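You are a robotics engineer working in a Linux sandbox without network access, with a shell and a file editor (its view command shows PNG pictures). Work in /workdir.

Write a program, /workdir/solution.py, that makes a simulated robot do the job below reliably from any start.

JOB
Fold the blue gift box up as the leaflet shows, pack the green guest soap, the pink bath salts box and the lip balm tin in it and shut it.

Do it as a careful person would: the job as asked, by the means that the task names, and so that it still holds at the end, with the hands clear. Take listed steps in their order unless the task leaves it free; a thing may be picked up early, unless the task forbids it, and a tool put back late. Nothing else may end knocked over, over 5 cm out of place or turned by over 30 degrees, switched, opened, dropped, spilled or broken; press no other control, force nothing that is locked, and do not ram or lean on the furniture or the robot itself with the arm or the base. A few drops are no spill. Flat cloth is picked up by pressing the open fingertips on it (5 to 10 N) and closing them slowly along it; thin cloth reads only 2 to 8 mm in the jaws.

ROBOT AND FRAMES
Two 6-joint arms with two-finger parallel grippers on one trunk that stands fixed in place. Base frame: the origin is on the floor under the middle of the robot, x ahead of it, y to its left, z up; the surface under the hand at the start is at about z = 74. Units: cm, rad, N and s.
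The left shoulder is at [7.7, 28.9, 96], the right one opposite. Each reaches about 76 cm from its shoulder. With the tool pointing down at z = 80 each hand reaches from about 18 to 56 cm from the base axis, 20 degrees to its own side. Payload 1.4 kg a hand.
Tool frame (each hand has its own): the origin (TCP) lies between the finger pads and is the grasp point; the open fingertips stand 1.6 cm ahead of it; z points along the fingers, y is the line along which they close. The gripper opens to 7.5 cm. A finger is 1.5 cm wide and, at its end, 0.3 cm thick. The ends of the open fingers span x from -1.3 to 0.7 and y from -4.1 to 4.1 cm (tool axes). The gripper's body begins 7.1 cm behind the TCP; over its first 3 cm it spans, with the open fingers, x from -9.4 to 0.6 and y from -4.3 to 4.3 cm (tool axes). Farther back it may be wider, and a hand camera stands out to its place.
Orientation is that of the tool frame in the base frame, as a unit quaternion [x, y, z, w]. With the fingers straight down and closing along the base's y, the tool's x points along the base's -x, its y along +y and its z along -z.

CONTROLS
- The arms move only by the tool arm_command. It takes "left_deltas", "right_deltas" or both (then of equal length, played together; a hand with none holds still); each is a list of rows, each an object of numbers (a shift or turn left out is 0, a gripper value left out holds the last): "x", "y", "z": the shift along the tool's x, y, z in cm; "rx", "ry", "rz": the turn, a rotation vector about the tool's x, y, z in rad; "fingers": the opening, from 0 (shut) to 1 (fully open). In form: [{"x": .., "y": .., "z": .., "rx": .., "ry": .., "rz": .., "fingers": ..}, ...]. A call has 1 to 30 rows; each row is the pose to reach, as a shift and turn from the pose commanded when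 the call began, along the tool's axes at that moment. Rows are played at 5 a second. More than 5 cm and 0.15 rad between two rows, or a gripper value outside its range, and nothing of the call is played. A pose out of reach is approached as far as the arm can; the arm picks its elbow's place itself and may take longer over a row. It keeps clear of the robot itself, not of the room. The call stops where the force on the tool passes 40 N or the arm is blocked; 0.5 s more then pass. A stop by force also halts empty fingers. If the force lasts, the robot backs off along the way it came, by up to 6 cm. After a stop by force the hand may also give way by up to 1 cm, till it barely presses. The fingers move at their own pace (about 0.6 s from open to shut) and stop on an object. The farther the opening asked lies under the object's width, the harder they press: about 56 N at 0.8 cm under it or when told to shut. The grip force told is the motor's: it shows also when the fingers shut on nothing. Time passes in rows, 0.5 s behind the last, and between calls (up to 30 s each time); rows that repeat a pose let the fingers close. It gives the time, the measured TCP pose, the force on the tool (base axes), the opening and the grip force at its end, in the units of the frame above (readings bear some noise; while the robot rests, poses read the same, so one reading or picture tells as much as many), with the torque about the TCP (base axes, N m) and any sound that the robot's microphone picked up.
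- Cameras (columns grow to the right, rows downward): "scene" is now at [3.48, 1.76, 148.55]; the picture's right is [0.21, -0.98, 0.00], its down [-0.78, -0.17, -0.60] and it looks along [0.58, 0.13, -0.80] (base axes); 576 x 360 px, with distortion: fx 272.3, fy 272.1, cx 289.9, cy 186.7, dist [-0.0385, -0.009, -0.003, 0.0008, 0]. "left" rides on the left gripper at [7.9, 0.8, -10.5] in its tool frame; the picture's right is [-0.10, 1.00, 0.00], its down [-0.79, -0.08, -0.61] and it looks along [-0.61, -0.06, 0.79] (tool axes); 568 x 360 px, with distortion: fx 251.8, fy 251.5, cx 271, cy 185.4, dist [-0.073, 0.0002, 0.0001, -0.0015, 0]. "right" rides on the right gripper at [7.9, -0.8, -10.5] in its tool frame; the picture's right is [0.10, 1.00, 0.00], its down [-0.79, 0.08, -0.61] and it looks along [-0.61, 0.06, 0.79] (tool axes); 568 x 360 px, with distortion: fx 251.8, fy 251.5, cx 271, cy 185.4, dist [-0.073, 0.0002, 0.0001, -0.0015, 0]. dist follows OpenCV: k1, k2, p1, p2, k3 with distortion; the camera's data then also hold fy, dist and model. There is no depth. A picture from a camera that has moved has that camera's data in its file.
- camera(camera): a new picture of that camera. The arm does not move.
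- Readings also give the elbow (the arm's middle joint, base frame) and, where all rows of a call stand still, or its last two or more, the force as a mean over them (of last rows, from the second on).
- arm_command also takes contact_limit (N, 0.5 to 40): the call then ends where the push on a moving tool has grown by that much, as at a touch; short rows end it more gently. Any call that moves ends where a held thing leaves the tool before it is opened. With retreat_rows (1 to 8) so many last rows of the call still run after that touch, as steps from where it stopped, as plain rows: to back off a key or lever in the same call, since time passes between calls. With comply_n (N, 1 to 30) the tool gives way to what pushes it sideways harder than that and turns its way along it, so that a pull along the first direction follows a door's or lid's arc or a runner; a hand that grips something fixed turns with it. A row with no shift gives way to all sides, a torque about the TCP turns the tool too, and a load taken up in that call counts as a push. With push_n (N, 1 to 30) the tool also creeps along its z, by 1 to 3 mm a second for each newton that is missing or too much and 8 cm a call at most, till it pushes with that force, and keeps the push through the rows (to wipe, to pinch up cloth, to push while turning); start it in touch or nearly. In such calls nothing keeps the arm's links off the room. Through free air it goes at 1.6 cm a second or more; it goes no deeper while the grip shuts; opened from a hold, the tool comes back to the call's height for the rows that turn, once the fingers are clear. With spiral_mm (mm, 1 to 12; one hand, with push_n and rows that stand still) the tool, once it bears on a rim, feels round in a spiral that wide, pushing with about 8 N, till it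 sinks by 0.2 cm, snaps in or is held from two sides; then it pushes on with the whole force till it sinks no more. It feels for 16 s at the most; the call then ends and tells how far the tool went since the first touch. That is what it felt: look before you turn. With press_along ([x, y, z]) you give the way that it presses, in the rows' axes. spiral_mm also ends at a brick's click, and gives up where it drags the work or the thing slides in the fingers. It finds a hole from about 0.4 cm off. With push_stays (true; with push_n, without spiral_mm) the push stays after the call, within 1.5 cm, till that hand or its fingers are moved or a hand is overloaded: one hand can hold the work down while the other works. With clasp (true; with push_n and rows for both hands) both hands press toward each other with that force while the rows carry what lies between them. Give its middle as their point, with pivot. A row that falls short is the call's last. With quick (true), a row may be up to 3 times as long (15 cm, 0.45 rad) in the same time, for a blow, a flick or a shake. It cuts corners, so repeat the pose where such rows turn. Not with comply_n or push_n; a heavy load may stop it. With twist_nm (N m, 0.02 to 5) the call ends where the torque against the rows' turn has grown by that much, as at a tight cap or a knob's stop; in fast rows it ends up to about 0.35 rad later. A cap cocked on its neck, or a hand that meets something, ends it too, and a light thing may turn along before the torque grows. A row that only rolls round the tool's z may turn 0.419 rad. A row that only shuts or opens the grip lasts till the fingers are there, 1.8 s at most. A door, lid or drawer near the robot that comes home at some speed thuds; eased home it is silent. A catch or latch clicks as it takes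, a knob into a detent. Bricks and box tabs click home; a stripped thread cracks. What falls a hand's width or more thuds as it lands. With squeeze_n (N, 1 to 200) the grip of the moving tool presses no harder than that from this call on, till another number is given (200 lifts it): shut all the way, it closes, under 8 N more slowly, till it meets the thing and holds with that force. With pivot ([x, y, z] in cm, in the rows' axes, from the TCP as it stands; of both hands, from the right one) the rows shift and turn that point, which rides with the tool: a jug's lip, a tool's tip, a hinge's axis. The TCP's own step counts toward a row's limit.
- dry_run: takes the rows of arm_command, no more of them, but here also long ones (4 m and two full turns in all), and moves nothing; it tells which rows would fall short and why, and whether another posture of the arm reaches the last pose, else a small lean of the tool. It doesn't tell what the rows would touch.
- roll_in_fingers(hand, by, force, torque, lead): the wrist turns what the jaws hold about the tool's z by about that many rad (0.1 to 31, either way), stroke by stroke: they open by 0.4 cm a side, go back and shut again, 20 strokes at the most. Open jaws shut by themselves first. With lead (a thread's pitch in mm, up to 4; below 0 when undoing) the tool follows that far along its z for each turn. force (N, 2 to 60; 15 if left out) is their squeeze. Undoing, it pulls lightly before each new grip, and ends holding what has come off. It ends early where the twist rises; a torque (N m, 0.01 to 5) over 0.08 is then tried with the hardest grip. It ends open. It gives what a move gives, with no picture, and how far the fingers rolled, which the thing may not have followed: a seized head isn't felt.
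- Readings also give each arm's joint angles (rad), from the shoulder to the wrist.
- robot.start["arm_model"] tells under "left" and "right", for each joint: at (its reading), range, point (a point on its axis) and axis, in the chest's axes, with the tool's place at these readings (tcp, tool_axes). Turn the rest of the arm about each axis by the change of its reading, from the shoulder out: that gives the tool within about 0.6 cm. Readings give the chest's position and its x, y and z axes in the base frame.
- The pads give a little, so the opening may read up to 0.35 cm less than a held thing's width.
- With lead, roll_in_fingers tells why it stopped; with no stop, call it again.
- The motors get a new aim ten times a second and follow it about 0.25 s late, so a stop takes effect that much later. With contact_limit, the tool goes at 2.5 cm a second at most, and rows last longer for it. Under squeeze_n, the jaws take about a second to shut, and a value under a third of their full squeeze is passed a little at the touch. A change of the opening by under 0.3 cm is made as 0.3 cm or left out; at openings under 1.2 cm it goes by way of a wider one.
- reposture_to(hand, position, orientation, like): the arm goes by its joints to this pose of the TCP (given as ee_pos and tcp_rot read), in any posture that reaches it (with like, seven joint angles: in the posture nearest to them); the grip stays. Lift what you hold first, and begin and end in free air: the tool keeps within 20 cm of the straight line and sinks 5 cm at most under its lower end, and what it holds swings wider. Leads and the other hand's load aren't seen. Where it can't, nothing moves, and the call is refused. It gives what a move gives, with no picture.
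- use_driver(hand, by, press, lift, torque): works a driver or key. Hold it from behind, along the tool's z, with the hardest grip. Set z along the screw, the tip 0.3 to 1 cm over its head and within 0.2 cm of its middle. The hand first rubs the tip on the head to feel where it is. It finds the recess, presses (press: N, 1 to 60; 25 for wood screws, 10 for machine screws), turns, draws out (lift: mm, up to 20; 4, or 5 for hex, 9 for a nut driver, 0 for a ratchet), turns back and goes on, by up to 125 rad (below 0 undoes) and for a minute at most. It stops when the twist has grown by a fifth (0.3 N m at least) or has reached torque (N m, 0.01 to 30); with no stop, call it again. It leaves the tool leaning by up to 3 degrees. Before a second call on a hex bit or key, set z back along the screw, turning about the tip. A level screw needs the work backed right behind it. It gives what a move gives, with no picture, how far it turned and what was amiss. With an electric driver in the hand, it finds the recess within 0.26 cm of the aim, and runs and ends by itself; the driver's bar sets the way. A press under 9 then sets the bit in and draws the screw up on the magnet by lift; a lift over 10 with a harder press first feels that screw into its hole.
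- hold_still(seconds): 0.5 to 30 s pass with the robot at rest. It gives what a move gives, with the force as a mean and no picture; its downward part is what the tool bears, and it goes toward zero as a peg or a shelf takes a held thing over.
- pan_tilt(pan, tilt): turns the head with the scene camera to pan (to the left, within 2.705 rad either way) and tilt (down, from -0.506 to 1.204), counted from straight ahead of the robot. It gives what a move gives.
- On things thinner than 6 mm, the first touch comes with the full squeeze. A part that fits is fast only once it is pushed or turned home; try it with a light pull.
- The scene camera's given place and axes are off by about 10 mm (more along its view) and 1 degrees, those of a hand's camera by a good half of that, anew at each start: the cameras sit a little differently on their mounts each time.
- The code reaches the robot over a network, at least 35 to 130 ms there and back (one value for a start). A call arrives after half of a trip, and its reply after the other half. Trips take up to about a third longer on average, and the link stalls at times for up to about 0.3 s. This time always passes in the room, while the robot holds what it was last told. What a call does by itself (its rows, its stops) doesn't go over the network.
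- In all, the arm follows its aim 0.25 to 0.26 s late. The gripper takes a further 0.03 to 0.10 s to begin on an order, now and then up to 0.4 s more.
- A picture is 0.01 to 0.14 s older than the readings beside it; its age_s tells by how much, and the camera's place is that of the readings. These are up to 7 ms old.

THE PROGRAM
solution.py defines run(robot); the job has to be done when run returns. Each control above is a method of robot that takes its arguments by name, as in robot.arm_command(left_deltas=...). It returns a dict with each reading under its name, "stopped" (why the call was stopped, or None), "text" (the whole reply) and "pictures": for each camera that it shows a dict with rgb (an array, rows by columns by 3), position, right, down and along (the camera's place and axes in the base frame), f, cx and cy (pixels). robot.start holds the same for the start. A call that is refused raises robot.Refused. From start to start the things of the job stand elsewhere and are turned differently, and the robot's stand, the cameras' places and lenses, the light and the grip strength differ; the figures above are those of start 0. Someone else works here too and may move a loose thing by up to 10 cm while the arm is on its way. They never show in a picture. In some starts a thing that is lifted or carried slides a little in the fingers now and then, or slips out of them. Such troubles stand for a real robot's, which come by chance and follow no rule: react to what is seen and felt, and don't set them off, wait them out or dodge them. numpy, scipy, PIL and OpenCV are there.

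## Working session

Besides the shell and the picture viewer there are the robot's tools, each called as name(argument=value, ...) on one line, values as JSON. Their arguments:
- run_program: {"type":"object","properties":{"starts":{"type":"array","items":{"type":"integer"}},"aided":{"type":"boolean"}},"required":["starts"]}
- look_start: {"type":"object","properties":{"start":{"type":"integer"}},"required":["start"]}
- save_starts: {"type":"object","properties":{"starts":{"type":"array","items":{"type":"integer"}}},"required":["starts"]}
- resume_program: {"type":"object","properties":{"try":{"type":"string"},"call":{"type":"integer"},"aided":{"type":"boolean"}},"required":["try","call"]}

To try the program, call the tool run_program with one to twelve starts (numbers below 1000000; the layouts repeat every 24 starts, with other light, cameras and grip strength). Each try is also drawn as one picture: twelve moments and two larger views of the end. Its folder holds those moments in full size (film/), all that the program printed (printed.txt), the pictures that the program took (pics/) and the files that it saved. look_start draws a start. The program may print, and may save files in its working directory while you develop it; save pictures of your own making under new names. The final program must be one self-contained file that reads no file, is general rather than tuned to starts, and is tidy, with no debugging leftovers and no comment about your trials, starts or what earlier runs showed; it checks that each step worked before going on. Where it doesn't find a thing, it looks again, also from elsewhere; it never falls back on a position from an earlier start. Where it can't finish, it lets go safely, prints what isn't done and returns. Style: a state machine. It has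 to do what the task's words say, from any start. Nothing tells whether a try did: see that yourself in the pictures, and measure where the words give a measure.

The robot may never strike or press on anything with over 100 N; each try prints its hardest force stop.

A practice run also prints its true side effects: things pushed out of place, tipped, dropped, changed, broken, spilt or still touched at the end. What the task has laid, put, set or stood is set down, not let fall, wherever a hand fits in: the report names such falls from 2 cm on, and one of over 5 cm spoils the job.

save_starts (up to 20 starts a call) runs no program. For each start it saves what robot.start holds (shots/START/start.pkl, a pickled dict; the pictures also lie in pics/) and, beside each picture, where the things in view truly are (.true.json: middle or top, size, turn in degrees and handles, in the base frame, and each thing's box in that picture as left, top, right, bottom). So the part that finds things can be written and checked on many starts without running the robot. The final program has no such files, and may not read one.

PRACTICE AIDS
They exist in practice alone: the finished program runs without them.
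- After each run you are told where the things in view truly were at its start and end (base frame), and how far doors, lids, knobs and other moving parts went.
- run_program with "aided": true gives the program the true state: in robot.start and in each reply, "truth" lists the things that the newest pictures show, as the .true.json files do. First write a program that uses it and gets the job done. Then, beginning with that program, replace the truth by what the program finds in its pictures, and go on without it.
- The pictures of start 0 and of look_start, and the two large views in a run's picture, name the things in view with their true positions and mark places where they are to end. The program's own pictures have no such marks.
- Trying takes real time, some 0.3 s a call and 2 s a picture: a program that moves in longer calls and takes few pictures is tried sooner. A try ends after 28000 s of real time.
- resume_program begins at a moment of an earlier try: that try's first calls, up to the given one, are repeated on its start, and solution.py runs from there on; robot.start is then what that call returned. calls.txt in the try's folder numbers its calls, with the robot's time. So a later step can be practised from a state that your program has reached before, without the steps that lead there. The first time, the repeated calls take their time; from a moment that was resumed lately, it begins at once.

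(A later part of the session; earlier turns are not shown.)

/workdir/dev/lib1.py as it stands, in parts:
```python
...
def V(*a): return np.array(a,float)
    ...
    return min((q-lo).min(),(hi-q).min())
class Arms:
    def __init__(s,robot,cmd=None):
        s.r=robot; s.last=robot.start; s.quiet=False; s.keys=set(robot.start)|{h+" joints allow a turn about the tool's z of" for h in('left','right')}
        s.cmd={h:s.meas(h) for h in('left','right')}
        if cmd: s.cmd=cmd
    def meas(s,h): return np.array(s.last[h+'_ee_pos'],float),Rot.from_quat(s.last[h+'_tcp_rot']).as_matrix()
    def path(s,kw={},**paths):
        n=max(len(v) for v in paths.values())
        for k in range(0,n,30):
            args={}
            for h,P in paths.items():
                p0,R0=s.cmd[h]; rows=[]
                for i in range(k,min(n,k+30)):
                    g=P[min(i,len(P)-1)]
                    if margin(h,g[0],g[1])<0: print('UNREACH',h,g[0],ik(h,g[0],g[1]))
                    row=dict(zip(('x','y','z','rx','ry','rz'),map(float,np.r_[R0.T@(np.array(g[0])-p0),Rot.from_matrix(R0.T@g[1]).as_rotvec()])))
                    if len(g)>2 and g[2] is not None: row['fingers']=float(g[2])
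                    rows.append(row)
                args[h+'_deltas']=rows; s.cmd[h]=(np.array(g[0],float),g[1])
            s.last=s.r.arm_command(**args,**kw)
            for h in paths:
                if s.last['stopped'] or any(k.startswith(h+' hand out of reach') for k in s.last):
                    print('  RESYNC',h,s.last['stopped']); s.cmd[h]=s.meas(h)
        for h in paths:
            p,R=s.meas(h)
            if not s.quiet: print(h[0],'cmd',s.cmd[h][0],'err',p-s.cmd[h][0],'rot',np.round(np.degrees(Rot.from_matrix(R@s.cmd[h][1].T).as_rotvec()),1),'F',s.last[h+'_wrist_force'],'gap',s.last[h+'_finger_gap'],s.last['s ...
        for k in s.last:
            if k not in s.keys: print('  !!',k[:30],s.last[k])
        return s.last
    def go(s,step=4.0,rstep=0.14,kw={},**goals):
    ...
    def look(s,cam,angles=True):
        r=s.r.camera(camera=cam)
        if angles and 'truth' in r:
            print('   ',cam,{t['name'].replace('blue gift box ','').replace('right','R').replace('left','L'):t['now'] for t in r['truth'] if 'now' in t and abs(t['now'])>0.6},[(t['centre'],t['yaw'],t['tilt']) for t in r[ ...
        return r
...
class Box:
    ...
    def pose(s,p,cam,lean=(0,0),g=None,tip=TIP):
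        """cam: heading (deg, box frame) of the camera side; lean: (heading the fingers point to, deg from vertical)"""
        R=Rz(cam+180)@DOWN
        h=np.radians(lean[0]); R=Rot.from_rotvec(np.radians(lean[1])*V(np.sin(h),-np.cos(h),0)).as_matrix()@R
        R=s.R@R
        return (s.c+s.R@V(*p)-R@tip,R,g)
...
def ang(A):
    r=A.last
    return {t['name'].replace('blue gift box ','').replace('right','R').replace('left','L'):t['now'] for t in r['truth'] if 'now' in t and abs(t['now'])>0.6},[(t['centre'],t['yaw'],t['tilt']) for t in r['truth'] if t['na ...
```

run_program(starts=[9], aided=true)

```text
start 9: the program ran to its end; ended at 57 s after 53 calls; force stops 0; side effects: gift box is still touched; picture: runs/008_start9/film.png
truly, at the start (base frame, cm): blue gift box middle [39.8, 12.2, 74.1], turned -88.0 degrees; green guest soap middle [39.4, -25.8, 75.4], turned 126.0 degrees; blue gift box inside top [40.2, 12.2, 74.3], turned -88.0 degrees; pink bath salts box middle [45.7, -21.2, 75.4], turned 126.0 degrees; lip balm tin middle [51.9, -16.6, 75.3], turned 126.0 degrees; blue gift box front wall middle [30.8, 11.8, 74.1], turned to 0.0 degrees (shut 90.0, open 0.0); blue gift box right inner wall middle [40.6, -7.7, 74.1], turned to 0.0 degrees (shut 90.0, open 0.0); wooden gift tray middle [45.7, -21.2, 74.5], turned 126.0 degrees; blue gift box right front ear middle [31.4, -0.3, 74.1], turned to -0.0 degrees (shut 90.0, open 0.0); blue gift box left front ear middle [30.4, 23.9, 74.1], turned to -0.0 degrees (shut 90.0, open 0.0); blue gift box right wall top middle [40.5, -4.3, 74.1], turned to 0.0 degrees (shut 90.0, open 0.0); blue gift box right outer wall middle [40.3, -0.8, 74.1], turned to -0.0 degrees (shut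 90.0, open 0.0); blue gift box left outer wall middle [39.2, 25.2, 74.1], turned to -0.0 degrees (shut 90.0, open 0.0); blue gift box back wall middle [48.8, 12.6, 74.1], turned to -0.0 degrees (shut 90.0, open 0.0); blue gift box left wall top middle [39.1, 28.7, 74.1], turned to 0.0 degrees (shut 90.0, open 0.0); blue gift box right back ear middle [49.2, 0.5, 74.1], turned to 0.0 degrees (shut 90.0, open 0.0)
truly, at the end (base frame, cm): blue gift box middle [39.8, 12.2, 74.1], turned -88.0 degrees; green guest soap middle [39.4, -25.8, 75.4], turned 126.0 degrees; blue gift box inside top [40.2, 12.2, 74.3], turned -88.0 degrees; pink bath salts box middle [46.6, -17.8, 75.4], turned 128.0 degrees; lip balm tin middle [52.0, -16.6, 75.3], turned 126.0 degrees; blue gift box right inner wall middle [40.7, -7.7, 74.3], turned to 0.9 degrees (shut 90.0, open 0.0); blue gift box back wall middle [48.9, 12.6, 74.1], turned to 0.0 degrees (shut 90.0, open 0.0); blue gift box front wall middle [30.8, 11.8, 74.2], turned to 0.1 degrees (shut 90.0, open 0.0); blue gift box right wall top middle [40.5, -4.3, 74.2], turned to 0.8 degrees (shut 90.0, open 0.0); blue gift box left outer wall middle [39.3, 25.2, 74.2], turned to 0.0 degrees (shut 90.0, open 0.0); wooden gift tray middle [45.7, -21.2, 74.5], turned 126.0 degrees; blue gift box right outer wall middle [40.4, -0.8, 74.1], turned to 0.0 degrees (shut 90.0, open 0.0); blue gift box left back ear middle [48.2, 24.7, 74.1], turned to 0.0 degrees (shut 90.0, open 0.0); blue gift box left front ear middle [30.4, 23.9, 74.2], turned to 0.0 degrees (shut 90.0, open 0.0); blue gift box right back ear middle [49.2, 0.5, 74.1], turned to 0.0 degrees (shut 90.0, open 0.0); blue gift box right front ear middle [31.4, -0.3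, 74.2], turned to 0.0 degrees (shut 90.0, open 0.0)
truly, parts that move: blue gift box front wall turns from 90 (shut) to 0 (open) degrees: 0 at the start, 0 to 0.1 on the way, 0.1 at the end; blue gift box right inner wall turns from 90 (shut) to 0 (open) degrees: 0 at the start, 0 to 4 on the way, 0.9 at the end; blue gift box right front ear turns from 90 (shut) to 0 (open) degrees: -0 at the start, -0 to -0 on the way, 0 at the end; blue gift box left front ear turns from 90 (shut) to 0 (open) degrees: -0 at the start, -0 to -0 on the way, 0 at the end; blue gift box right wall top turns from 90 (shut) to 0 (open) degrees: 0 at the start, 0 to 4.3 on the way, 0.8 at the end; blue gift box right outer wall turns from 90 (shut) to 0 (open) degrees: -0 at the start, -0 to 3.6 on the way, 0 at the end; blue gift box left outer wall turns from 90 (shut) to 0 (open) degrees: -0 at the start, -0 to 0.1 on the way, 0 at the end; blue gift box back wall turns from 90 (shut) to 0 (open) degrees: -0 at the start, -0 to -0 on the way, 0 at the end
VARIANT 0 35 2.5
[24.6   0.17  0.15]
[22.87  0.28  0.13] {}
[22.87  0.26  0.19] [1.2, -7.9, 4.2] {}
[22.85  0.26  0.19] [1.0, -7.4, 1.4] {}
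[22.87  0.08  0.24] [1.1, -5.5, -1.1] {}
[20.2  -0.17  1.83] [2.9, 0.6, -0.9] {}
({}, [([39.8, 12.2, 74.1], -88.0, 0)])
VARIANT 1 15 2.5
[24.4   0.15  0.02]
[22.87  0.07  0.06] {}
[22.9   0.06  0.12] [1.0, -4.6, 0.4] {}
[22.89  0.09  0.35] [1.6, -4.9, 0.5] {'R outer wall': 1.0}
[22.85  0.06  0.72] [0.7, -4.3, -0.2] {'R wall top': 0.8, 'R outer wall': 2.1}
[22.75  0.06  1.81] [0.5, -5.6, 0.6] {'R inner wall': 4.0, 'R wall top': 4.3, 'R outer wall': 3.6}
({}, [([39.8, 12.2, 74.1], -88.0, 0)])
VARIANT 1 30 2
[24.63  0.15  0.09]
[22.85  0.19  0.09] {}
[22.85  0.2   0.14] [0.3, -3.1, -0.3] {}
[22.84  0.2   0.15] [2.2, -3.2, -0.6] {}
[22.83  0.18  0.57] [1.7, -2.9, -1.3] {'R outer wall': 1.8}
[22.72  0.16  1.47] [0.9, -5.5, -0.1] {'R inner wall': 3.1, 'R wall top': 3.4, 'R outer wall': 3.1}
({'R inner wall': 0.8, 'R wall top': 0.7}, [([39.8, 12.2, 74.1], -88.0, 0)])
VARIANT 1 45 2
[24.48  0.08  0.19]
[22.77  0.46  0.18] {'R inner wall': 0.8, 'R wall top': 0.7}
[22.78  0.48  0.2 ] [1.4, -5.8, 4.6] {'R inner wall': 0.8, 'R wall top': 0.7}
[22.78  0.47  0.22] [0.8, -6.5, 0.1] {'R inner wall': 0.8, 'R wall top': 0.7}
[22.76  0.46  0.44] [1.3, -5.2, -0.9] {'R inner wall': 0.8, 'R wall top': 0.7, 'R outer wall': 0.9}
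[22.69  0.47  1.13] [1.1, -6.1, -0.5] {'R inner wall': 1.8, 'R wall top': 2.1, 'R outer wall': 2.7}
({'R inner wall': 0.9, 'R wall top': 0.8}, [([39.8, 12.2, 74.1], -88.0, 0)])
VARIANT 1 60 2
[24.23  0.57  1.35]
[20.82  1.4   1.15] {'R inner wall': 0.9, 'R wall top': 0.8}
[20.68  1.07  1.14] [1.3, 0.2, -0.5] {'R inner wall': 0.9, 'R wall top': 0.8}
[20.73  0.47  1.22] [0.0, 0.0, 1.2] {'R inner wall': 0.9, 'R wall top': 0.8}
[20.67 -0.01  1.58] [1.4, -0.1, -1.6] {'R inner wall': 0.9, 'R wall top': 0.8}
[20.37 -0.07  2.39] [0.8, 0.3, -1.0] {'R inner wall': 0.9, 'R wall top': 0.8}
({'R inner wall': 0.9, 'R wall top': 0.8}, [([39.8, 12.2, 74.1], -88.0, 0)])
```

```bash
cd /workdir; head -22 $(ls -d runs/* | tail -1)/printed.txt
```

```text
VARIANT 0 35 2.5
[24.6   0.17  0.15]
[22.87  0.28  0.13] {}
[22.87  0.26  0.19] [1.2, -7.9, 4.2] {}
[22.85  0.26  0.19] [1.0, -7.4, 1.4] {}
[22.87  0.08  0.24] [1.1, -5.5, -1.1] {}
[20.2  -0.17  1.83] [2.9, 0.6, -0.9] {}
({}, [([39.8, 12.2, 74.1], -88.0, 0)])
VARIANT 1 15 2.5
[24.4   0.15  0.02]
[22.87  0.07  0.06] {}
[22.9   0.06  0.12] [1.0, -4.6, 0.4] {}
[22.89  0.09  0.35] [1.6, -4.9, 0.5] {'R outer wall': 1.0}
[22.85  0.06  0.72] [0.7, -4.3, -0.2] {'R wall top': 0.8, 'R outer wall': 2.1}
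[22.75  0.06  1.81] [0.5, -5.6, 0.6] {'R inner wall': 4.0, 'R wall top': 4.3, 'R outer wall': 3.6}
({}, [([39.8, 12.2, 74.1], -88.0, 0)])
VARIANT 1 30 2
[24.63  0.15  0.09]
[22.85  0.19  0.09] {}
[22.85  0.2   0.14] [0.3, -3.1, -0.3] {}
[22.84  0.2   0.15] [2.2, -3.2, -0.6] {}
[22.83  0.18  0.57] [1.7, -2.9, -1.3] {'R outer wall': 1.8}
```

```bash
cd /workdir; cat dev/lib1.py > solution.py; cat >> solution.py <<'E'
def run(robot):
    A=Arms(robot); B=Box(robot.start['truth']); A.quiet=True
    robot.pan_tilt(pan=0.2,tilt=1.15)
    A.go(left=B.pose((-8,-1,6),-90,(20,35),0),right=B.pose((12,-13,10),0,(90,20),0))
    A.go(left=B.pose((-8,-1,-2.5),-90,(20,35),0),step=1.5)
    tip=V(-.1,-3.75,1.6)
    P=lambda y,z:B.pose((7,y,z),0,(90,20),1,tip=tip)
    if B.tip.__name__ and (B.R.T@P(0,0)[1][:,1])[1]<0: tip[1]*=-1
    def arc(a,r,back=0): 
        a=np.radians(a); return P(-5.9-r*np.cos(a)-back*np.sin(a),0.15+r*np.sin(a)-back*np.cos(a))
    A.go(right=P(-13.5,3)); A.go(right=P(-13.5,-.5),step=1); print(B.tip(A,'right',tip))
    A.go(right=P(-12.1+2.5,-.4),step=.5); A.look('right',0); print(B.tip(A,'right',tip),ang(A)[0])
    for a in (10,20,30,45,60,75,90):
        A.go(right=arc(a,3.8+a/90),step=.4); print(a,B.tip(A,'right',tip),A.last['right_wrist_force'],ang(A)[0])
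    A.look('right',0); A.look('scene',0)
    for top in (90,120,150):
        for a in range(90,top+1,15): A.go(right=arc(a,4.8,.15),step=.7)
        A.look('right',0);print(top,B.tip(A,'right',tip),A.last['right_wrist_force'],ang(A)[0])
        for a in list(range(top,0,-15)): 
            A.go(right=arc(a,5,.15),step=1.5); print('   back',a,ang(A)[0])
            if ang(A)[0].get('front wall',0)>a+14: break
        A.last=robot.hold_still(seconds=10); print('10s',ang(A))
    A.look('scene')
E
cat > p.sh <<'E'
#!/bin/bash
d=$(ls -d /workdir/runs/* | tail -1); echo $d; head -${1:-60} $d/printed.txt | cut -c1-220
E
chmod +x p.sh
```

```text
(no output)
```

run_program(starts=[9], aided=true)

```text
start 9: the program ran to its end; ended at 80 s after 56 calls; force stops 0; side effects: gift box is still touched; picture: runs/009_start9/film.png
truly, at the start (base frame, cm): blue gift box middle [39.8, 12.2, 74.1], turned -88.0 degrees; green guest soap middle [39.4, -25.8, 75.4], turned 126.0 degrees; blue gift box inside top [40.2, 12.2, 74.3], turned -88.0 degrees; pink bath salts box middle [45.7, -21.2, 75.4], turned 126.0 degrees; lip balm tin middle [51.9, -16.6, 75.3], turned 126.0 degrees; blue gift box front wall middle [30.8, 11.8, 74.1], turned to 0.0 degrees (shut 90.0, open 0.0); blue gift box right inner wall middle [40.6, -7.7, 74.1], turned to 0.0 degrees (shut 90.0, open 0.0); wooden gift tray middle [45.7, -21.2, 74.5], turned 126.0 degrees; blue gift box right front ear middle [31.4, -0.3, 74.1], turned to -0.0 degrees (shut 90.0, open 0.0); blue gift box left front ear middle [30.4, 23.9, 74.1], turned to -0.0 degrees (shut 90.0, open 0.0); blue gift box right wall top middle [40.5, -4.3, 74.1], turned to 0.0 degrees (shut 90.0, open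 0.0); blue gift box right outer wall middle [40.3, -0.8, 74.1], turned to -0.0 degrees (shut 90.0, open 0.0); blue gift box left outer wall middle [39.2, 25.2, 74.1], turned to -0.0 degrees (shut 90.0, open 0.0); blue gift box back wall middle [48.8, 12.6, 74.1], turned to -0.0 degrees (shut 90.0, open 0.0); blue gift box left wall top middle [39.1, 28.7, 74.1], turned to 0.0 degrees (shut 90.0, open 0.0); blue gift box right back ear middle [49.2, 0.5, 74.1], turned to 0.0 degrees (shut 90.0, open 0.0)
truly, at the end (base frame, cm): blue gift box middle [40.8, 11.0, 74.1], turned -87.0 degrees; green guest soap middle [39.4, -25.8, 75.4], turned 126.0 degrees; blue gift box inside top [41.2, 11.0, 74.3], turned -87.0 degrees; pink bath salts box middle [45.7, -21.2, 75.4], turned 126.0 degrees; lip balm tin middle [51.9, -16.6, 75.3], turned 126.0 degrees; blue gift box left outer wall middle [40.0, 24.0, 74.2], turned to 0.0 degrees (shut 90.0, open 0.0); blue gift box front wall middle [31.8, 10.5, 74.2], turned to 0.1 degrees (shut 90.0, open 0.0); blue gift box left wall top middle [39.8, 27.5, 74.2], turned to -0.0 degrees (shut 90.0, open 0.0); blue gift box right front ear middle [32.5, -1.6, 74.2], turned to 0.0 degrees (shut 90.0, open 0.0); blue gift box left front ear middle [31.2, 22.6, 74.2], turned to 0.0 degrees (shut 90.0, open 0.0); blue gift box left back ear middle [49.0, 23.6, 74.2], turned to 0.0 degrees (shut 90.0, open 0.0); blue gift box left inner wall middle [39.6, 30.9, 74.2], turned to -0.0 degrees (shut 90.0, open 0.0); blue gift box right outer wall middle [41.5, -2.0, 74.2], turned to 0.0 degrees (shut 90.0, open 0.0); blue gift box back wall middle [49.8, 11.5, 74.2], turned to 0.0 degrees (shut 90.0, open 0.0); blue gift box right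 wall top middle [41.7, -5.4, 74.2], turned to -0.0 degrees (shut 90.0, open 0.0); blue gift box right inner wall middle [41.9, -8.9, 74.2], turned to -0.0 degrees (shut 90.0, open 0.0)
truly, parts that move: blue gift box front wall turns from 90 (shut) to 0 (open) degrees: 0 at the start, 0 to 0.1 on the way, 0.1 at the end; blue gift box right inner wall turns from 90 (shut) to 0 (open) degrees: 0 at the start, 0 to 0 on the way, -0 at the end; blue gift box right front ear turns from 90 (shut) to 0 (open) degrees: -0 at the start, -0 to -0 on the way, 0 at the end; blue gift box left front ear turns from 90 (shut) to 0 (open) degrees: -0 at the start, -0 to -0 on the way, 0 at the end; blue gift box right wall top turns from 90 (shut) to 0 (open) degrees: 0 at the start, 0 to 0 on the way, -0 at the end; blue gift box right outer wall turns from 90 (shut) to 0 (open) degrees: -0 at the start, -0 to 0.1 on the way, 0 at the end; blue gift box left outer wall turns from 90 (shut) to 0 (open) degrees: -0 at the start, -0 to -0 on the way, 0 at the end; blue gift box back wall turns from 90 (shut) to 0 (open) degrees: -0 at the start, -0 to -0 on the way, 0 at the end
[  6.77 -13.47   0.14]
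[  6.77 -10.86   0.13] {}
10 [  6.78 -10.89   0.24] [-0.9, 1.0, 0.0] {}
20 [  6.87 -10.17   0.99] [-0.4, 0.9, -0.1] {}
30 [ 7.03 -9.96  1.61] [0.0, 0.2, -1.1] {}
45 [ 6.97 -9.35  2.62] [-0.9, -0.4, 0.5] {}
60 [ 6.96 -8.39  3.54] [-0.8, 0.2, -0.1] {}
75 [ 6.8  -7.5   4.43] [-0.1, 0.8, -0.2] {}
90 [ 6.84 -6.06  5.08] [0.1, -0.3, -0.6] {}
90 [ 6.81 -6.09  5.09] [-0.1, 0.0, 0.2] {}
   back 90 {}
   back 75 {}
   back 60 {}
   back 45 {}
   back 30 {}
   back 15 {}
10s ({}, [([40.7, 11.1, 74.1], -87.0, 0)])
120 [ 7.   -3.65  4.63] [-2.2, -3.2, -1.0] {}
   back 120 {}
   back 105 {}
   back 90 {}
   back 75 {}
   back 60 {}
   back 45 {}
   back 30 {}
   back 15 {}
10s ({}, [([40.7, 11.1, 74.1], -87.0, 0)])
150 [ 7.09 -1.81  2.97] [0.1, -0.1, 0.2] {}
   back 150 {}
   back 135 {}
   back 120 {}
   back 105 {}
   back 90 {}
   back 75 {}
   back 60 {}
   back 45 {}
   back 30 {}
   back 15 {}
10s ({}, [([40.8, 11.0, 74.1], -87.0, 0)])
    scene {} [([40.8, 11.0, 74.1], -87.0, 0)]
```

```bash
cd /workdir; python3 - <<'E'
s=open('dev/lib1.py').read()
s=s.replace("""            for h in paths:
                if s.last['stopped']""","""            LOG.append((dict(s.cmd),{k:v for k,v in s.last.items() if k not in('pictures','text')})); pickle.dump(LOG,open('log.pkl','wb'))
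            for h in paths:
                if s.last['stopped']""")
s=s.replace("class Arms:","LOG=[]\nclass Arms:")
open('dev/lib1.py','w').write(s)
E
cat dev/lib1.py > solution.py; cat >> solution.py <<'E'
def run(robot):
    A=Arms(robot); B=Box(robot.start['truth']); A.quiet=True
    robot.pan_tilt(pan=0.2,tilt=1.15)
    A.go(left=B.pose((-8,0,6),180,(0,15),1),right=B.pose((12,-13,10),0,(90,20),1))
    A.go(left=B.pose((-8,0,0),180,(0,15),1),step=1.5)
    A.go(left=B.pose((-8,0,-4),180,(0,15),1),step=1.5); print(A.last['left_wrist_force'],ang(A))
    B=Box(A.last['truth'])
    tip=V(-.1,-3.75,1.6)
    P=lambda y,z:B.pose((7,y,z),0,(90,20),1,tip=tip)
    if B.tip.__name__ and (B.R.T@P(0,0)[1][:,1])[1]<0: tip[1]*=-1
    def arc(a,r,back=0): 
        a=np.radians(a); return P(-5.9-r*np.cos(a)-back*np.sin(a),0.15+r*np.sin(a)-back*np.cos(a))
    A.go(right=P(-13.5,3)); A.go(right=P(-13.5,-.5),step=1); print(B.tip(A,'right',tip))
    A.go(right=P(-12.1+3,-.4),step=.5); A.look('right',0); print(B.tip(A,'right',tip),ang(A))
    for a in (10,20,30,45,60,75,90):
        A.go(right=arc(a,3.2+1.6*a/90),step=.4); print(a,B.tip(A,'right',tip),A.last['right_wrist_force'],ang(A)[0])
    A.look('right',0); A.look('scene',0)
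    if not ang(A)[0]: return
    for top in (90,120,150):
        for a in range(90,top+1,15): A.go(right=arc(a,4.8,.15),step=.7)
        A.look('right',0);print(top,B.tip(A,'right',tip),A.last['right_wrist_force'],ang(A)[0])
        for a in list(range(top,0,-15)): 
            A.go(right=arc(a,5,.15),step=1.5); print('   back',a,ang(A)[0])
            if ang(A)[0].get('front wall',0)>a+14: break
        A.last=robot.hold_still(seconds=10); print('10s',ang(A))
    A.look('scene')
E
```

```text
(no output)
```

run_program(starts=[9], aided=true)

```text
start 9: the program ran to its end; ended at 19 s after 17 calls; force stops 0; side effects: gift box is still touched; picture: runs/010_start9/film.png
truly, at the start (base frame, cm): blue gift box middle [39.8, 12.2, 74.1], turned -88.0 degrees; green guest soap middle [39.4, -25.8, 75.4], turned 126.0 degrees; blue gift box inside top [40.2, 12.2, 74.3], turned -88.0 degrees; pink bath salts box middle [45.7, -21.2, 75.4], turned 126.0 degrees; lip balm tin middle [51.9, -16.6, 75.3], turned 126.0 degrees; blue gift box front wall middle [30.8, 11.8, 74.1], turned to 0.0 degrees (shut 90.0, open 0.0); blue gift box right inner wall middle [40.6, -7.7, 74.1], turned to 0.0 degrees (shut 90.0, open 0.0); wooden gift tray middle [45.7, -21.2, 74.5], turned 126.0 degrees; blue gift box right front ear middle [31.4, -0.3, 74.1], turned to -0.0 degrees (shut 90.0, open 0.0); blue gift box left front ear middle [30.4, 23.9, 74.1], turned to -0.0 degrees (shut 90.0, open 0.0); blue gift box right wall top middle [40.5, -4.3, 74.1], turned to 0.0 degrees (shut 90.0, open 0.0); blue gift box right outer wall middle [40.3, -0.8, 74.1], turned to -0.0 degrees (shut 90.0, open 0.0); blue gift box left outer wall middle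 [39.2, 25.2, 74.1], turned to -0.0 degrees (shut 90.0, open 0.0); blue gift box back wall middle [48.8, 12.6, 74.1], turned to -0.0 degrees (shut 90.0, open 0.0); blue gift box left wall top middle [39.1, 28.7, 74.1], turned to 0.0 degrees (shut 90.0, open 0.0); blue gift box right back ear middle [49.2, 0.5, 74.1], turned to 0.0 degrees (shut 90.0, open 0.0)
truly, at the end (base frame, cm): blue gift box middle [39.8, 12.2, 74.1], turned -88.0 degrees; green guest soap middle [39.4, -25.8, 75.4], turned 126.0 degrees; blue gift box inside top [40.2, 12.2, 74.3], turned -88.0 degrees; pink bath salts box middle [45.7, -21.2, 75.4], turned 126.0 degrees; lip balm tin middle [51.9, -16.6, 75.3], turned 126.0 degrees; blue gift box left outer wall middle [39.3, 25.2, 74.2], turned to 0.1 degrees (shut 90.0, open 0.0); blue gift box right front ear middle [31.4, -0.3, 74.2], turned to -0.0 degrees (shut 90.0, open 0.0); blue gift box left wall top middle [39.1, 28.7, 74.2], turned to -0.0 degrees (shut 90.0, open 0.0); blue gift box front wall middle [30.8, 11.8, 74.2], turned to 0.1 degrees (shut 90.0, open 0.0); blue gift box left back ear middle [48.2, 24.7, 74.2], turned to 0.0 degrees (shut 90.0, open 0.0); blue gift box left front ear middle [30.4, 23.9, 74.2], turned to 0.1 degrees (shut 90.0, open 0.0); blue gift box left inner wall middle [39.0, 32.1, 74.2], turned to -0.0 degrees (shut 90.0, open 0.0); blue gift box right outer wall middle [40.4, -0.8, 74.2], turned to -0.0 degrees (shut 90.0, open 0.0); blue gift box back wall middle [48.9, 12.6, 74.2], turned to -0.0 degrees (shut 90.0, open 0.0); blue gift box right wall top middle [40.5, -4.3, 74.2], turned to -0.0 degrees (shut 90.0, open 0.0); blue gift box right inner wall middle [40.7, -7.7, 74.2], turned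 to -0.0 degrees (shut 90.0, open 0.0)
truly, parts that move: blue gift box front wall turns from 90 (shut) to 0 (open) degrees: 0 at the start, 0 to 0.1 on the way, 0.1 at the end; blue gift box right inner wall turns from 90 (shut) to 0 (open) degrees: 0 at the start, 0 to 0 on the way, -0 at the end; blue gift box right front ear turns from 90 (shut) to 0 (open) degrees: -0 at the start, -0 to -0 on the way, -0 at the end; blue gift box left front ear turns from 90 (shut) to 0 (open) degrees: -0 at the start, -0 to 0.1 on the way, 0.1 at the end; blue gift box right wall top turns from 90 (shut) to 0 (open) degrees: 0 at the start, 0 to 0 on the way, -0 at the end; blue gift box right outer wall turns from 90 (shut) to 0 (open) degrees: -0 at the start, -0 to -0 on the way, -0 at the end; blue gift box left outer wall turns from 90 (shut) to 0 (open) degrees: -0 at the start, -0 to 0.1 on the way, 0.1 at the end; blue gift box back wall turns from 90 (shut) to 0 (open) degrees: -0 at the start, -0 to -0 on the way, -0 at the end
[-3.7, 2.2, 31.9] ({}, [([39.8, 12.2, 74.1], -88.0, 0)])
[  6.67 -13.37   0.13]
[  7.04 -12.24   0.12] ({}, [([39.8, 12.2, 74.1], -88.0, 0)])
10 [  7.14 -12.22   0.3 ] [-5.2, -0.6, -1.1] {}
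20 [  7.21 -12.15   0.37] [-6.8, 1.3, -1.8] {}
30 [  7.35 -12.21   0.61] [-6.0, 2.2, -2.2] {}
45 [  7.75 -12.22   1.15] [-6.4, 1.8, -3.4] {}
60 [  8.08 -12.3    1.81] [-7.4, 0.5, -4.2] {}
75 [  8.38 -12.28   2.55] [-9.1, -0.3, -3.9] {}
  RESYNC right None
  !! right hand out of reach, appro row 1 (row 1: the arm would meet the other arm; short by 0.3 cm and 0.0 rad)
90 [  8.38 -12.27   2.56] [-8.7, 0.0, -4.6] {}
```

```bash
cd /workdir; ./m.py 10 3 1
```

```text
3 (1728, 360)
```

View /tmp/m.png

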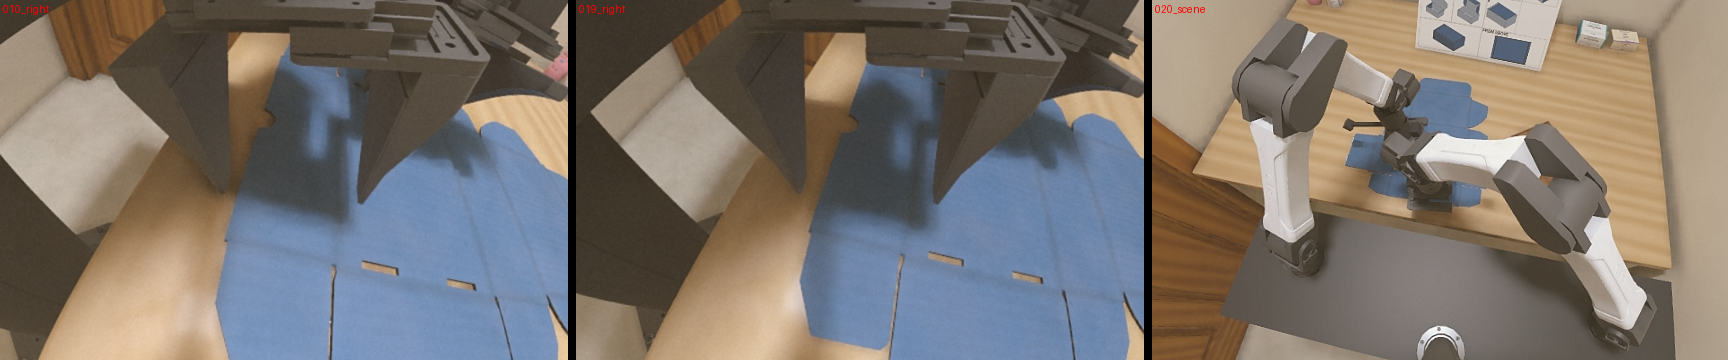

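```bash
cd /workdir; cat dev/lib1.py > solution.py; cat >> solution.py <<'E'
def e(a): return V(np.cos(np.radians(a)),np.sin(np.radians(a)))
def run(robot):
    A=Arms(robot); B=Box(robot.start['truth']); A.quiet=True
    robot.pan_tilt(pan=0.1,tilt=1.15)
    A.go(left=B.pose((-6,0,6),-90,(0,15),0),right=B.pose((25,0,10),-90,(180,20),1))
    A.go(left=B.pose((-6,0,0),-90,(0,15),0),step=1.5)
    A.go(left=B.pose((-6,0,-3),-90,(0,15),0),step=1.5); print(A.last['left_wrist_force'],ang(A))
    tip=V(-.1,-3.75,1.6)
    P=lambda x,z,l=20:B.pose((x,0,z),-90,(180,l),1,tip=tip)
    def say(*a): print(*a,B.tip(A,'right',tip),A.last['right_wrist_force'],list(ang(A)[0].items()))
    A.go(right=P(24.5,3)); A.go(right=P(24.5,-.5),step=1)
    A.go(right=P(20.9,-.4),step=.5); A.look('right',0); say()
    for th in (5,10,15,20):
        p=V(9.85,.15)+6.3*e(th)+.7*e(2*th)+6.1*e(3*th)-1.5*e(2*th)
        A.go(right=P(*p),step=.4); say(th)
    A.look('scene',0); say()
    A.go(right=P(25,6),step=1); say('free')
    A.last=robot.hold_still(seconds=10); say('10s')
    A.go(right=P(25,.5),step=2)
    A.go(right=P(19,.8),step=1); say('under')
    def arc(a,r=5): return P(*(V(9.85,.15)+r*e(a)+.15*e(a-90)),max(0,min(20,90-a)) if a>60 else 30)
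    for top in (45,90,120):
        for a in range(15,top+1,15): A.go(right=arc(a),step=1)
        A.look('scene',0); say(top)
        for a in list(range(top-15,0,-15)): 
            A.go(right=arc(a),step=1.5); say('   back',a)
        A.last=robot.hold_still(seconds=10); say('10s')
    A.look('scene')
E
```

```text
(no output)
```

run_program(starts=[9], aided=true)

```text
start 9: the program ran to its end; ended at 91 s after 55 calls; force stops 0; side effects: gift box is still touched; gift box right inner is still touched; picture: runs/011_start9/film.png
truly, at the start (base frame, cm): blue gift box middle [39.8, 12.2, 74.1], turned -88.0 degrees; green guest soap middle [39.4, -25.8, 75.4], turned 126.0 degrees; blue gift box inside top [40.2, 12.2, 74.3], turned -88.0 degrees; pink bath salts box middle [45.7, -21.2, 75.4], turned 126.0 degrees; lip balm tin middle [51.9, -16.6, 75.3], turned 126.0 degrees; blue gift box front wall middle [30.8, 11.8, 74.1], turned to 0.0 degrees (shut 90.0, open 0.0); blue gift box right inner wall middle [40.6, -7.7, 74.1], turned to 0.0 degrees (shut 90.0, open 0.0); wooden gift tray middle [45.7, -21.2, 74.5], turned 126.0 degrees; blue gift box right front ear middle [31.4, -0.3, 74.1], turned to -0.0 degrees (shut 90.0, open 0.0); blue gift box left front ear middle [30.4, 23.9, 74.1], turned to -0.0 degrees (shut 90.0, open 0.0); blue gift box right wall top middle [40.5, -4.3, 74.1], turned to 0.0 degrees (shut 90.0, open 0.0); blue gift box right outer wall middle [40.3, -0.8, 74.1], turned to -0.0 degrees (shut 90.0, open 0.0); blue gift box left outer wall middle [39.2, 25.2, 74.1], turned to -0.0 degrees (shut 90.0, open 0.0); blue gift box back wall middle [48.8, 12.6, 74.1], turned to -0.0 degrees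 (shut 90.0, open 0.0); blue gift box left wall top middle [39.1, 28.7, 74.1], turned to 0.0 degrees (shut 90.0, open 0.0); blue gift box right back ear middle [49.2, 0.5, 74.1], turned to 0.0 degrees (shut 90.0, open 0.0)
truly, at the end (base frame, cm): blue gift box middle [39.8, 12.3, 74.1], turned -88.0 degrees; green guest soap middle [39.4, -25.8, 75.4], turned 126.0 degrees; blue gift box inside top [40.2, 12.3, 74.3], turned -88.0 degrees; pink bath salts box middle [45.7, -21.2, 75.4], turned 126.0 degrees; lip balm tin middle [51.9, -16.6, 75.3], turned 126.0 degrees; blue gift box right outer wall middle [40.2, -0.7, 74.1], turned to -0.0 degrees (shut 90.0, open 0.0); blue gift box right wall top middle [40.3, -4.1, 74.4], turned to 46.4 degrees (shut 90.0, open 0.0); blue gift box right inner wall middle [40.4, -6.0, 77.2], turned to 10.5 degrees (shut 90.0, open 0.0); blue gift box left outer wall middle [39.3, 25.3, 74.2], turned to 0.0 degrees (shut 90.0, open 0.0); blue gift box right front ear middle [31.3, -0.1, 74.2], turned to -0.0 degrees (shut 90.0, open 0.0); blue gift box right back ear middle [49.1, 0.5, 74.2], turned to -0.0 degrees (shut 90.0, open 0.0); blue gift box left wall top middle [39.2, 28.8, 74.2], turned to -0.0 degrees (shut 90.0, open 0.0); blue gift box left back ear middle [48.3, 24.7, 74.2], turned to 0.0 degrees (shut 90.0, open 0.0); blue gift box left front ear middle [30.5, 24.1, 74.2], turned to 0.0 degrees (shut 90.0, open 0.0); blue gift box back wall middle [48.8, 12.6, 74.1], turned to 0.0 degrees (shut 90.0, open 0.0); blue gift box front wall middle [30.8, 12.0, 74.2], turned to 0.1 degrees (shut 90.0, open 0.0)
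truly, parts that move: blue gift box front wall turns from 90 (shut) to 0 (open) degrees: 0 at the start, 0 to 0.1 on the way, 0.1 at the end; blue gift box right inner wall turns from 90 (shut) to 0 (open) degrees: 0 at the start, -3.6 to 27.9 on the way, 10.5 at the end; blue gift box right front ear turns from 90 (shut) to 0 (open) degrees: -0 at the start, -0 to -0 on the way, -0 at the end; blue gift box left front ear turns from 90 (shut) to 0 (open) degrees: -0 at the start, -0 to -0 on the way, 0 at the end; blue gift box right wall top turns from 90 (shut) to 0 (open) degrees: 0 at the start, 0 to 99.9 on the way, 46.4 at the end; blue gift box right outer wall turns from 90 (shut) to 0 (open) degrees: -0 at the start, -0.1 to 10.3 on the way, -0 at the end; blue gift box left outer wall turns from 90 (shut) to 0 (open) degrees: -0 at the start, -0 to -0 on the way, 0 at the end; blue gift box back wall turns from 90 (shut) to 0 (open) degrees: -0 at the start, -0 to -0 on the way, 0 at the end
  5.95 80.75] [0.76 1.31 0.43 1.41 1.57 0.72]
90 [10.67 -0.5   4.98] [1.9, 1.8, -0.4] [('R inner wall', 11.1), ('R wall top', 55.4)]
   back 75 [11.28 -0.28  4.26] [3.0, 2.0, -0.5] [('R wall top', 52.8), ('R inner wall', 11.1)]
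   back 60 [12.45 -0.03  4.08] [1.5, 0.7, 0.1] [('R inner wall', 11.1), ('R wall top', 52.8)]
   back 45 [13.57 -0.2   3.3 ] [1.9, 1.8, -1.4] [('R inner wall', 11.1), ('R wall top', 52.8)]
   back 30 [14.37 -0.03  2.62] [1.1, 0.4, -0.6] [('R inner wall', 11.1), ('R wall top', 52.8)]
   back 15 [14.77  0.14  1.57] [0.0, 0.1, 0.5] [('R wall top', 48.8), ('R inner wall', 10.8)]
10s [14.78  0.11  1.57] [0.4, 0.9, 0.0] [('R wall top', 48.4), ('R inner wall', 10.7)]
  !! left_mean force [-2.15, 4.14, 18.2]
  !! right_mean force [-0.26, -0.33, 0.29]
UNREACH right [39.92  5.95 80.75] [0.76 1.31 0.43 1.41 1.57 0.72]
UNREACH right [39.9   6.6  80.68] None
UNREACH right [39.87  7.25 80.62] None
  RESYNC right None
  !! right hand out of reach, appro row 2 (row 2: joint 4 at its end (1 is at the shoulder); short by 0.9 cm and 0.0 rad)
UNREACH right [39.98  7.16 80.94] None
UNREACH right [39.9   7.81 80.55] None
UNREACH right [39.83  8.47 80.16] None
  RESYNC right None
  !! right hand out of reach, appro row 1 (row 1: joint 4 at its end (1 is at the shoulder); short by 0.6 cm and 0.0 rad)
120 [ 9.51 -0.06  5.38] [-0.4, 0.4, 0.4] [('R wall top', 48.4), ('R inner wall', 10.7)]
UNREACH right [39.87  7.25 80.62] None
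  RESYNC right None
  !! right hand out of reach, appro row 1 (row 1: joint 4 at its end (1 is at the shoulder); short by 0.8 cm and 0.0 rad)
   back 105 [ 9.34 -0.16  5.35] [0.4, -1.1, -0.5] [('R wall top', 48.4), ('R inner wall', 10.7)]
UNREACH right [39.92  5.95 80.75] [0.76 1.31 0.43 1.41 1.57 0.72]
   back 90 [ 9.74 -0.19  4.71] [-1.2, -2.2, -0.6] [('R wall top', 48.4), ('R inner wall', 10.7)]
   back 75 [11.42 -0.23  3.98] [3.1, 1.4, -0.1] [('R wall top', 48.4), ('R inner wall', 10.7)]
   back 60 [12.53 -0.26  3.7 ] [1.9, 1.6, -0.5] [('R inner wall', 10.7), ('R wall top', 48.4)]
   back 45 [13.44 -0.46  2.82] [1.6, 1.3, 0.0] [('R inner wall', 10.7), ('R wall top', 48.4)]
   back 30 [14.17 -0.19  2.23] [0.2, -0.4, 1.2] [('R wall top', 48.4), ('R inner wall', 10.7)]
   back 15 [14.66 -0.04  1.12] [0.5, -0.1, 0.9] [('R wall top', 46.8), ('R inner wall', 10.5)]
10s [14.66 -0.04  1.1 ] [-0.7, -0.3, 0.2] [('R wall top', 46.4), ('R inner wall', 10.5)]
    scene {'R wall top': 46.4, 'R inner wall': 10.5} [([39.8, 12.3, 74.1], -88.0, 0)]
```

```bash
cd /workdir; ./p.sh 12; ./m.py 11 3 1 scene crop=100,50,480,360
```

```text
/workdir/runs/011_start9
[-2.7, 3.5, 17.5] ({}, [([39.8, 12.2, 74.1], -88.0, 0)])
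[22.87  0.01  0.05] [-2.8, -3.6, 2.9] []
5 [22.84  0.04  1.45] [0.2, -2.4, 0.1] [('R inner wall', 2.0), ('R wall top', 2.3), ('R outer wall', 3.7)]
10 [22.44  0.03  3.37] [0.4, -3.5, -0.9] [('R inner wall', 6.5), ('R wall top', 7.0), ('R outer wall', 7.9)]
15 [21.71  0.04  5.03] [0.9, -2.9, -0.6] [('R inner wall', 12.0), ('R wall top', 12.7), ('R outer wall', 10.3)]
20 [20.11  0.03  6.64] [-0.7, -3.0, 1.2] [('R inner wall', 14.6), ('R wall top', 31.8), ('R outer wall', 9.3)]
[20.11  0.03  6.64] [-0.7, -3.0, 1.2] [('R inner wall', 14.6), ('R wall top', 31.8), ('R outer wall', 9.3)]
free [25.   -0.08  5.62] [1.2, 1.6, -0.2] [('R inner wall', -1.5), ('R wall top', 9.1)]
10s [25.01 -0.09  5.62] [1.2, 0.7, -0.7] [('R inner wall', -1.5), ('R wall top', 9.1)]
under [22.75 -0.04  0.28] [0.9, -8.2, 0.2] [('R inner wall', -2.6), ('R wall top', 6.5)]
45 [22.21 -0.26  1.46] [2.0, -14.6, 2.2] [('R inner wall', 1.1), ('R wall top', 12.8)]
   back 30 [22.32 -0.28  1.02] [1.0, -13.4, 1.8] [('R wall top', 10.6)]
5 (1140, 620)
```

View /tmp/m.png

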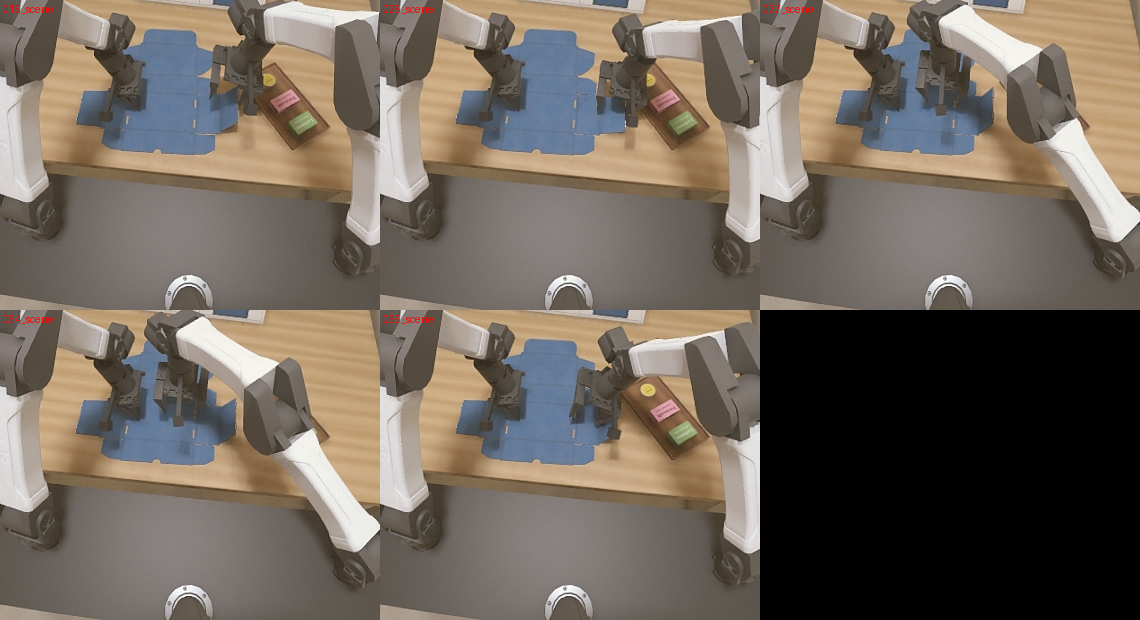

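```bash
cd /workdir; sed -i "s/s.keys=set(robot.start)|/s.keys=set(robot.start)|{'left_mean force','right_mean force'}|/" dev/lib1.py; cat >> dev/lib1.py <<'E'
def e(a): return V(np.cos(np.radians(a)),np.sin(np.radians(a)))
E
cat dev/lib1.py > solution.py; cat >> solution.py <<'E'
def run(robot):
    A=Arms(robot); B=Box(robot.start['truth']); A.quiet=True
    robot.pan_tilt(pan=0.1,tilt=1.15)
    A.go(left=B.pose((-3,-8.5,6),-90,(0,20),0),right=B.pose((17,-8,10),-90,(180,20),1))
    A.go(left=B.pose((-3,-8.5,0),-90,(0,20),0),step=1.5)
    A.go(left=B.pose((-3,-8.5,-3),-90,(0,20),0),step=1.5); print(A.last['left_wrist_force'],ang(A))
    tip=V(-.1,-3.75,1.6); g=1
    P=lambda x,z,l=20:B.pose((x,-8.5,z),-90,(180,l),g,tip=tip)
    def say(*a): print(*a,B.tip(A,'right',tip),A.last['right_wrist_force'],list(ang(A)[0].items()))
    def arc(a,r=4.2,b=0): return P(*(V(9.5,.15)+r*e(a)+b*e(a-90)))
    A.go(right=P(16.5,3)); A.go(right=P(16.5,-.5),step=1)
    A.go(right=P(12.9,-.4),step=.5); A.look('right',0); say()
    for th in (15,30,45,60):
        A.go(right=arc(th,3.4+th/90),step=.4); say(th)
    A.go(right=P(16,4),step=1); say('free')
    g=0; tip=V(-.1,0,1.6)
    A.go(right=P(16,.5),step=2)
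    A.go(right=P(13.5,.5),step=1); say('under')
    a0=15
    for top in (60,90,120,150,180,180):
        A.path(right=[arc(a,4.2,.3) for a in range(a0,top+1,5)]+([arc(195,4.2,.3)]*5 if top==180 else [])); say(top)
        a0=max(15,top//2-20)
        A.path(right=[arc(a,4.2,.3) for a in range(top,a0,-10)]); say('   back')
        A.last=robot.hold_still(seconds=20); say('   20s')
    A.look('scene')
E
```

```text
(no output)
```

run_program(starts=[9], aided=true)

```text
start 9: the program ran to its end; ended at 185 s after 35 calls; force stops 0; side effects: gift box front is still touched; picture: runs/012_start9/film.png
truly, at the start (base frame, cm): blue gift box middle [39.8, 12.2, 74.1], turned -88.0 degrees; green guest soap middle [39.4, -25.8, 75.4], turned 126.0 degrees; blue gift box inside top [40.2, 12.2, 74.3], turned -88.0 degrees; pink bath salts box middle [45.7, -21.2, 75.4], turned 126.0 degrees; lip balm tin middle [51.9, -16.6, 75.3], turned 126.0 degrees; blue gift box front wall middle [30.8, 11.8, 74.1], turned to 0.0 degrees (shut 90.0, open 0.0); blue gift box right inner wall middle [40.6, -7.7, 74.1], turned to 0.0 degrees (shut 90.0, open 0.0); wooden gift tray middle [45.7, -21.2, 74.5], turned 126.0 degrees; blue gift box right front ear middle [31.4, -0.3, 74.1], turned to -0.0 degrees (shut 90.0, open 0.0); blue gift box left front ear middle [30.4, 23.9, 74.1], turned to -0.0 degrees (shut 90.0, open 0.0); blue gift box right wall top middle [40.5, -4.3, 74.1], turned to 0.0 degrees (shut 90.0, open 0.0); blue gift box right outer wall middle [40.3, -0.8, 74.1], turned to -0.0 degrees (shut 90.0, open 0.0); blue gift box left outer wall middle [39.2, 25.2, 74.1], turned to -0.0 degrees (shut 90.0, open 0.0); blue gift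 box back wall middle [48.8, 12.6, 74.1], turned to -0.0 degrees (shut 90.0, open 0.0); blue gift box left wall top middle [39.1, 28.7, 74.1], turned to 0.0 degrees (shut 90.0, open 0.0); blue gift box right back ear middle [49.2, 0.5, 74.1], turned to 0.0 degrees (shut 90.0, open 0.0)
truly, at the end (base frame, cm): blue gift box middle [39.8, 11.8, 74.2], turned -88.0 degrees; green guest soap middle [39.4, -25.8, 75.4], turned 126.0 degrees; blue gift box inside top [40.2, 11.8, 74.3], turned -88.0 degrees; pink bath salts box middle [45.7, -21.2, 75.4], turned 126.0 degrees; lip balm tin middle [51.9, -16.6, 75.3], turned 126.0 degrees; blue gift box front wall middle [30.8, 11.4, 74.1], turned to 0.0 degrees (shut 90.0, open 0.0); blue gift box right front ear middle [31.4, -0.7, 74.2], turned to 0.5 degrees (shut 90.0, open 0.0); blue gift box left front ear middle [30.4, 23.5, 74.2], turned to 0.1 degrees (shut 90.0, open 0.0); blue gift box right outer wall middle [40.4, -1.2, 74.2], turned to 0.0 degrees (shut 90.0, open 0.0); blue gift box right wall top middle [40.5, -4.7, 74.2], turned to -0.0 degrees (shut 90.0, open 0.0); blue gift box left outer wall middle [39.3, 24.8, 74.2], turned to 0.1 degrees (shut 90.0, open 0.0); blue gift box right inner wall middle [40.6, -8.1, 74.2], turned to -0.0 degrees (shut 90.0, open 0.0); blue gift box left wall top middle [39.2, 28.3, 74.2], turned to -0.0 degrees (shut 90.0, open 0.0); blue gift box back wall middle [48.9, 12.2, 74.2], turned to -0.1 degrees (shut 90.0, open 0.0); blue gift box left inner wall middle [39.0, 31.7, 74.2], turned to -0.0 degrees (shut 90.0, open 0.0); blue gift box right back ear middle [49.2, 0.0, 74.2], turned to -0.0 degrees (shut 90.0, open 0.0)
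truly, parts that move: blue gift box front wall turns from 90 (shut) to 0 (open) degrees: 0 at the start, 0 to 0 on the way, 0 at the end; blue gift box right inner wall turns from 90 (shut) to 0 (open) degrees: 0 at the start, 0 to 0 on the way, -0 at the end; blue gift box right front ear turns from 90 (shut) to 0 (open) degrees: -0 at the start, -0 to 0.7 on the way, 0.5 at the end; blue gift box left front ear turns from 90 (shut) to 0 (open) degrees: -0 at the start, -0 to 0.1 on the way, 0.1 at the end; blue gift box right wall top turns from 90 (shut) to 0 (open) degrees: 0 at the start, 0 to 0 on the way, -0 at the end; blue gift box right outer wall turns from 90 (shut) to 0 (open) degrees: -0 at the start, -0 to -0 on the way, 0 at the end; blue gift box left outer wall turns from 90 (shut) to 0 (open) degrees: -0 at the start, -0 to 0.1 on the way, 0.1 at the end; blue gift box back wall turns from 90 (shut) to 0 (open) degrees: -0 at the start, -0.1 to -0 on the way, -0.1 at the end
[-2.0, 11.8, 29.8] ({}, [([39.8, 12.2, 74.2], -88.0, 0)])
[15.91 -8.43  0.1 ] [-0.8, -5.4, 6.3] []
15 [15.24 -8.56  0.33] [1.7, -3.8, -0.4] [('R front ear', 0.7)]
30 [13.47 -8.69  1.61] [0.3, -0.8, -0.9] []
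45 [12.68 -8.37  2.39] [-0.1, 0.9, 0.4] []
60 [11.92 -8.33  3.23] [-0.7, 0.2, -0.5] []
free [16.14 -8.62  3.74] [0.7, 0.9, -0.2] []
under [13.42 -8.48  0.56] [-0.2, 0.1, 0.5] []
60 [12.13 -8.7   3.31] [-0.2, 0.3, -0.1] []
   back [13.44 -8.36  1.59] [0.3, 0.0, 1.4] []
   20s [13.49 -8.41  1.53] [0.9, 0.0, 0.1] []
90 [ 9.86 -8.43  4.57] [-1.4, -0.9, 0.2] []
   back [13.31 -8.38  2.35] [0.1, 0.3, 0.5] []
   20s [13.36 -8.42  2.3 ] [-0.4, 0.8, 0.2] []
120 [ 7.74 -8.56  4.04] [-2.4, -1.0, 0.1] []
   back [12.42 -8.49  3.08] [0.9, 0.8, 0.3] []
   20s [12.46 -8.5   3.08] [0.1, 0.8, 1.1] []
150 [ 6.28 -8.71  2.66] [-0.5, -1.0, 0.3] []
   back [11.96 -8.62  3.44] [0.3, 1.3, -0.8] []
   20s [11.99 -8.62  3.45] [0.0, 0.3, 0.4] []
180 [ 5.32 -8.5   0.36] [-0.2, -1.1, 4.2] []
   back [10.57 -8.62  3.85] [1.5, 1.3, -0.6] []
   20s [10.6  -8.58  3.93] [1.1, 0.7, -0.6] []
180 [ 5.41 -8.52  0.35] [-0.8, -1.9, 3.2] []
   back [10.59 -8.67  4.  ] [1.2, 1.1, -0.3] []
   20s [10.62 -8.67  4.  ] [1.1, -0.4, -0.3] []
    scene {} [([39.8, 11.8, 74.2], -88.0, 0)]
```

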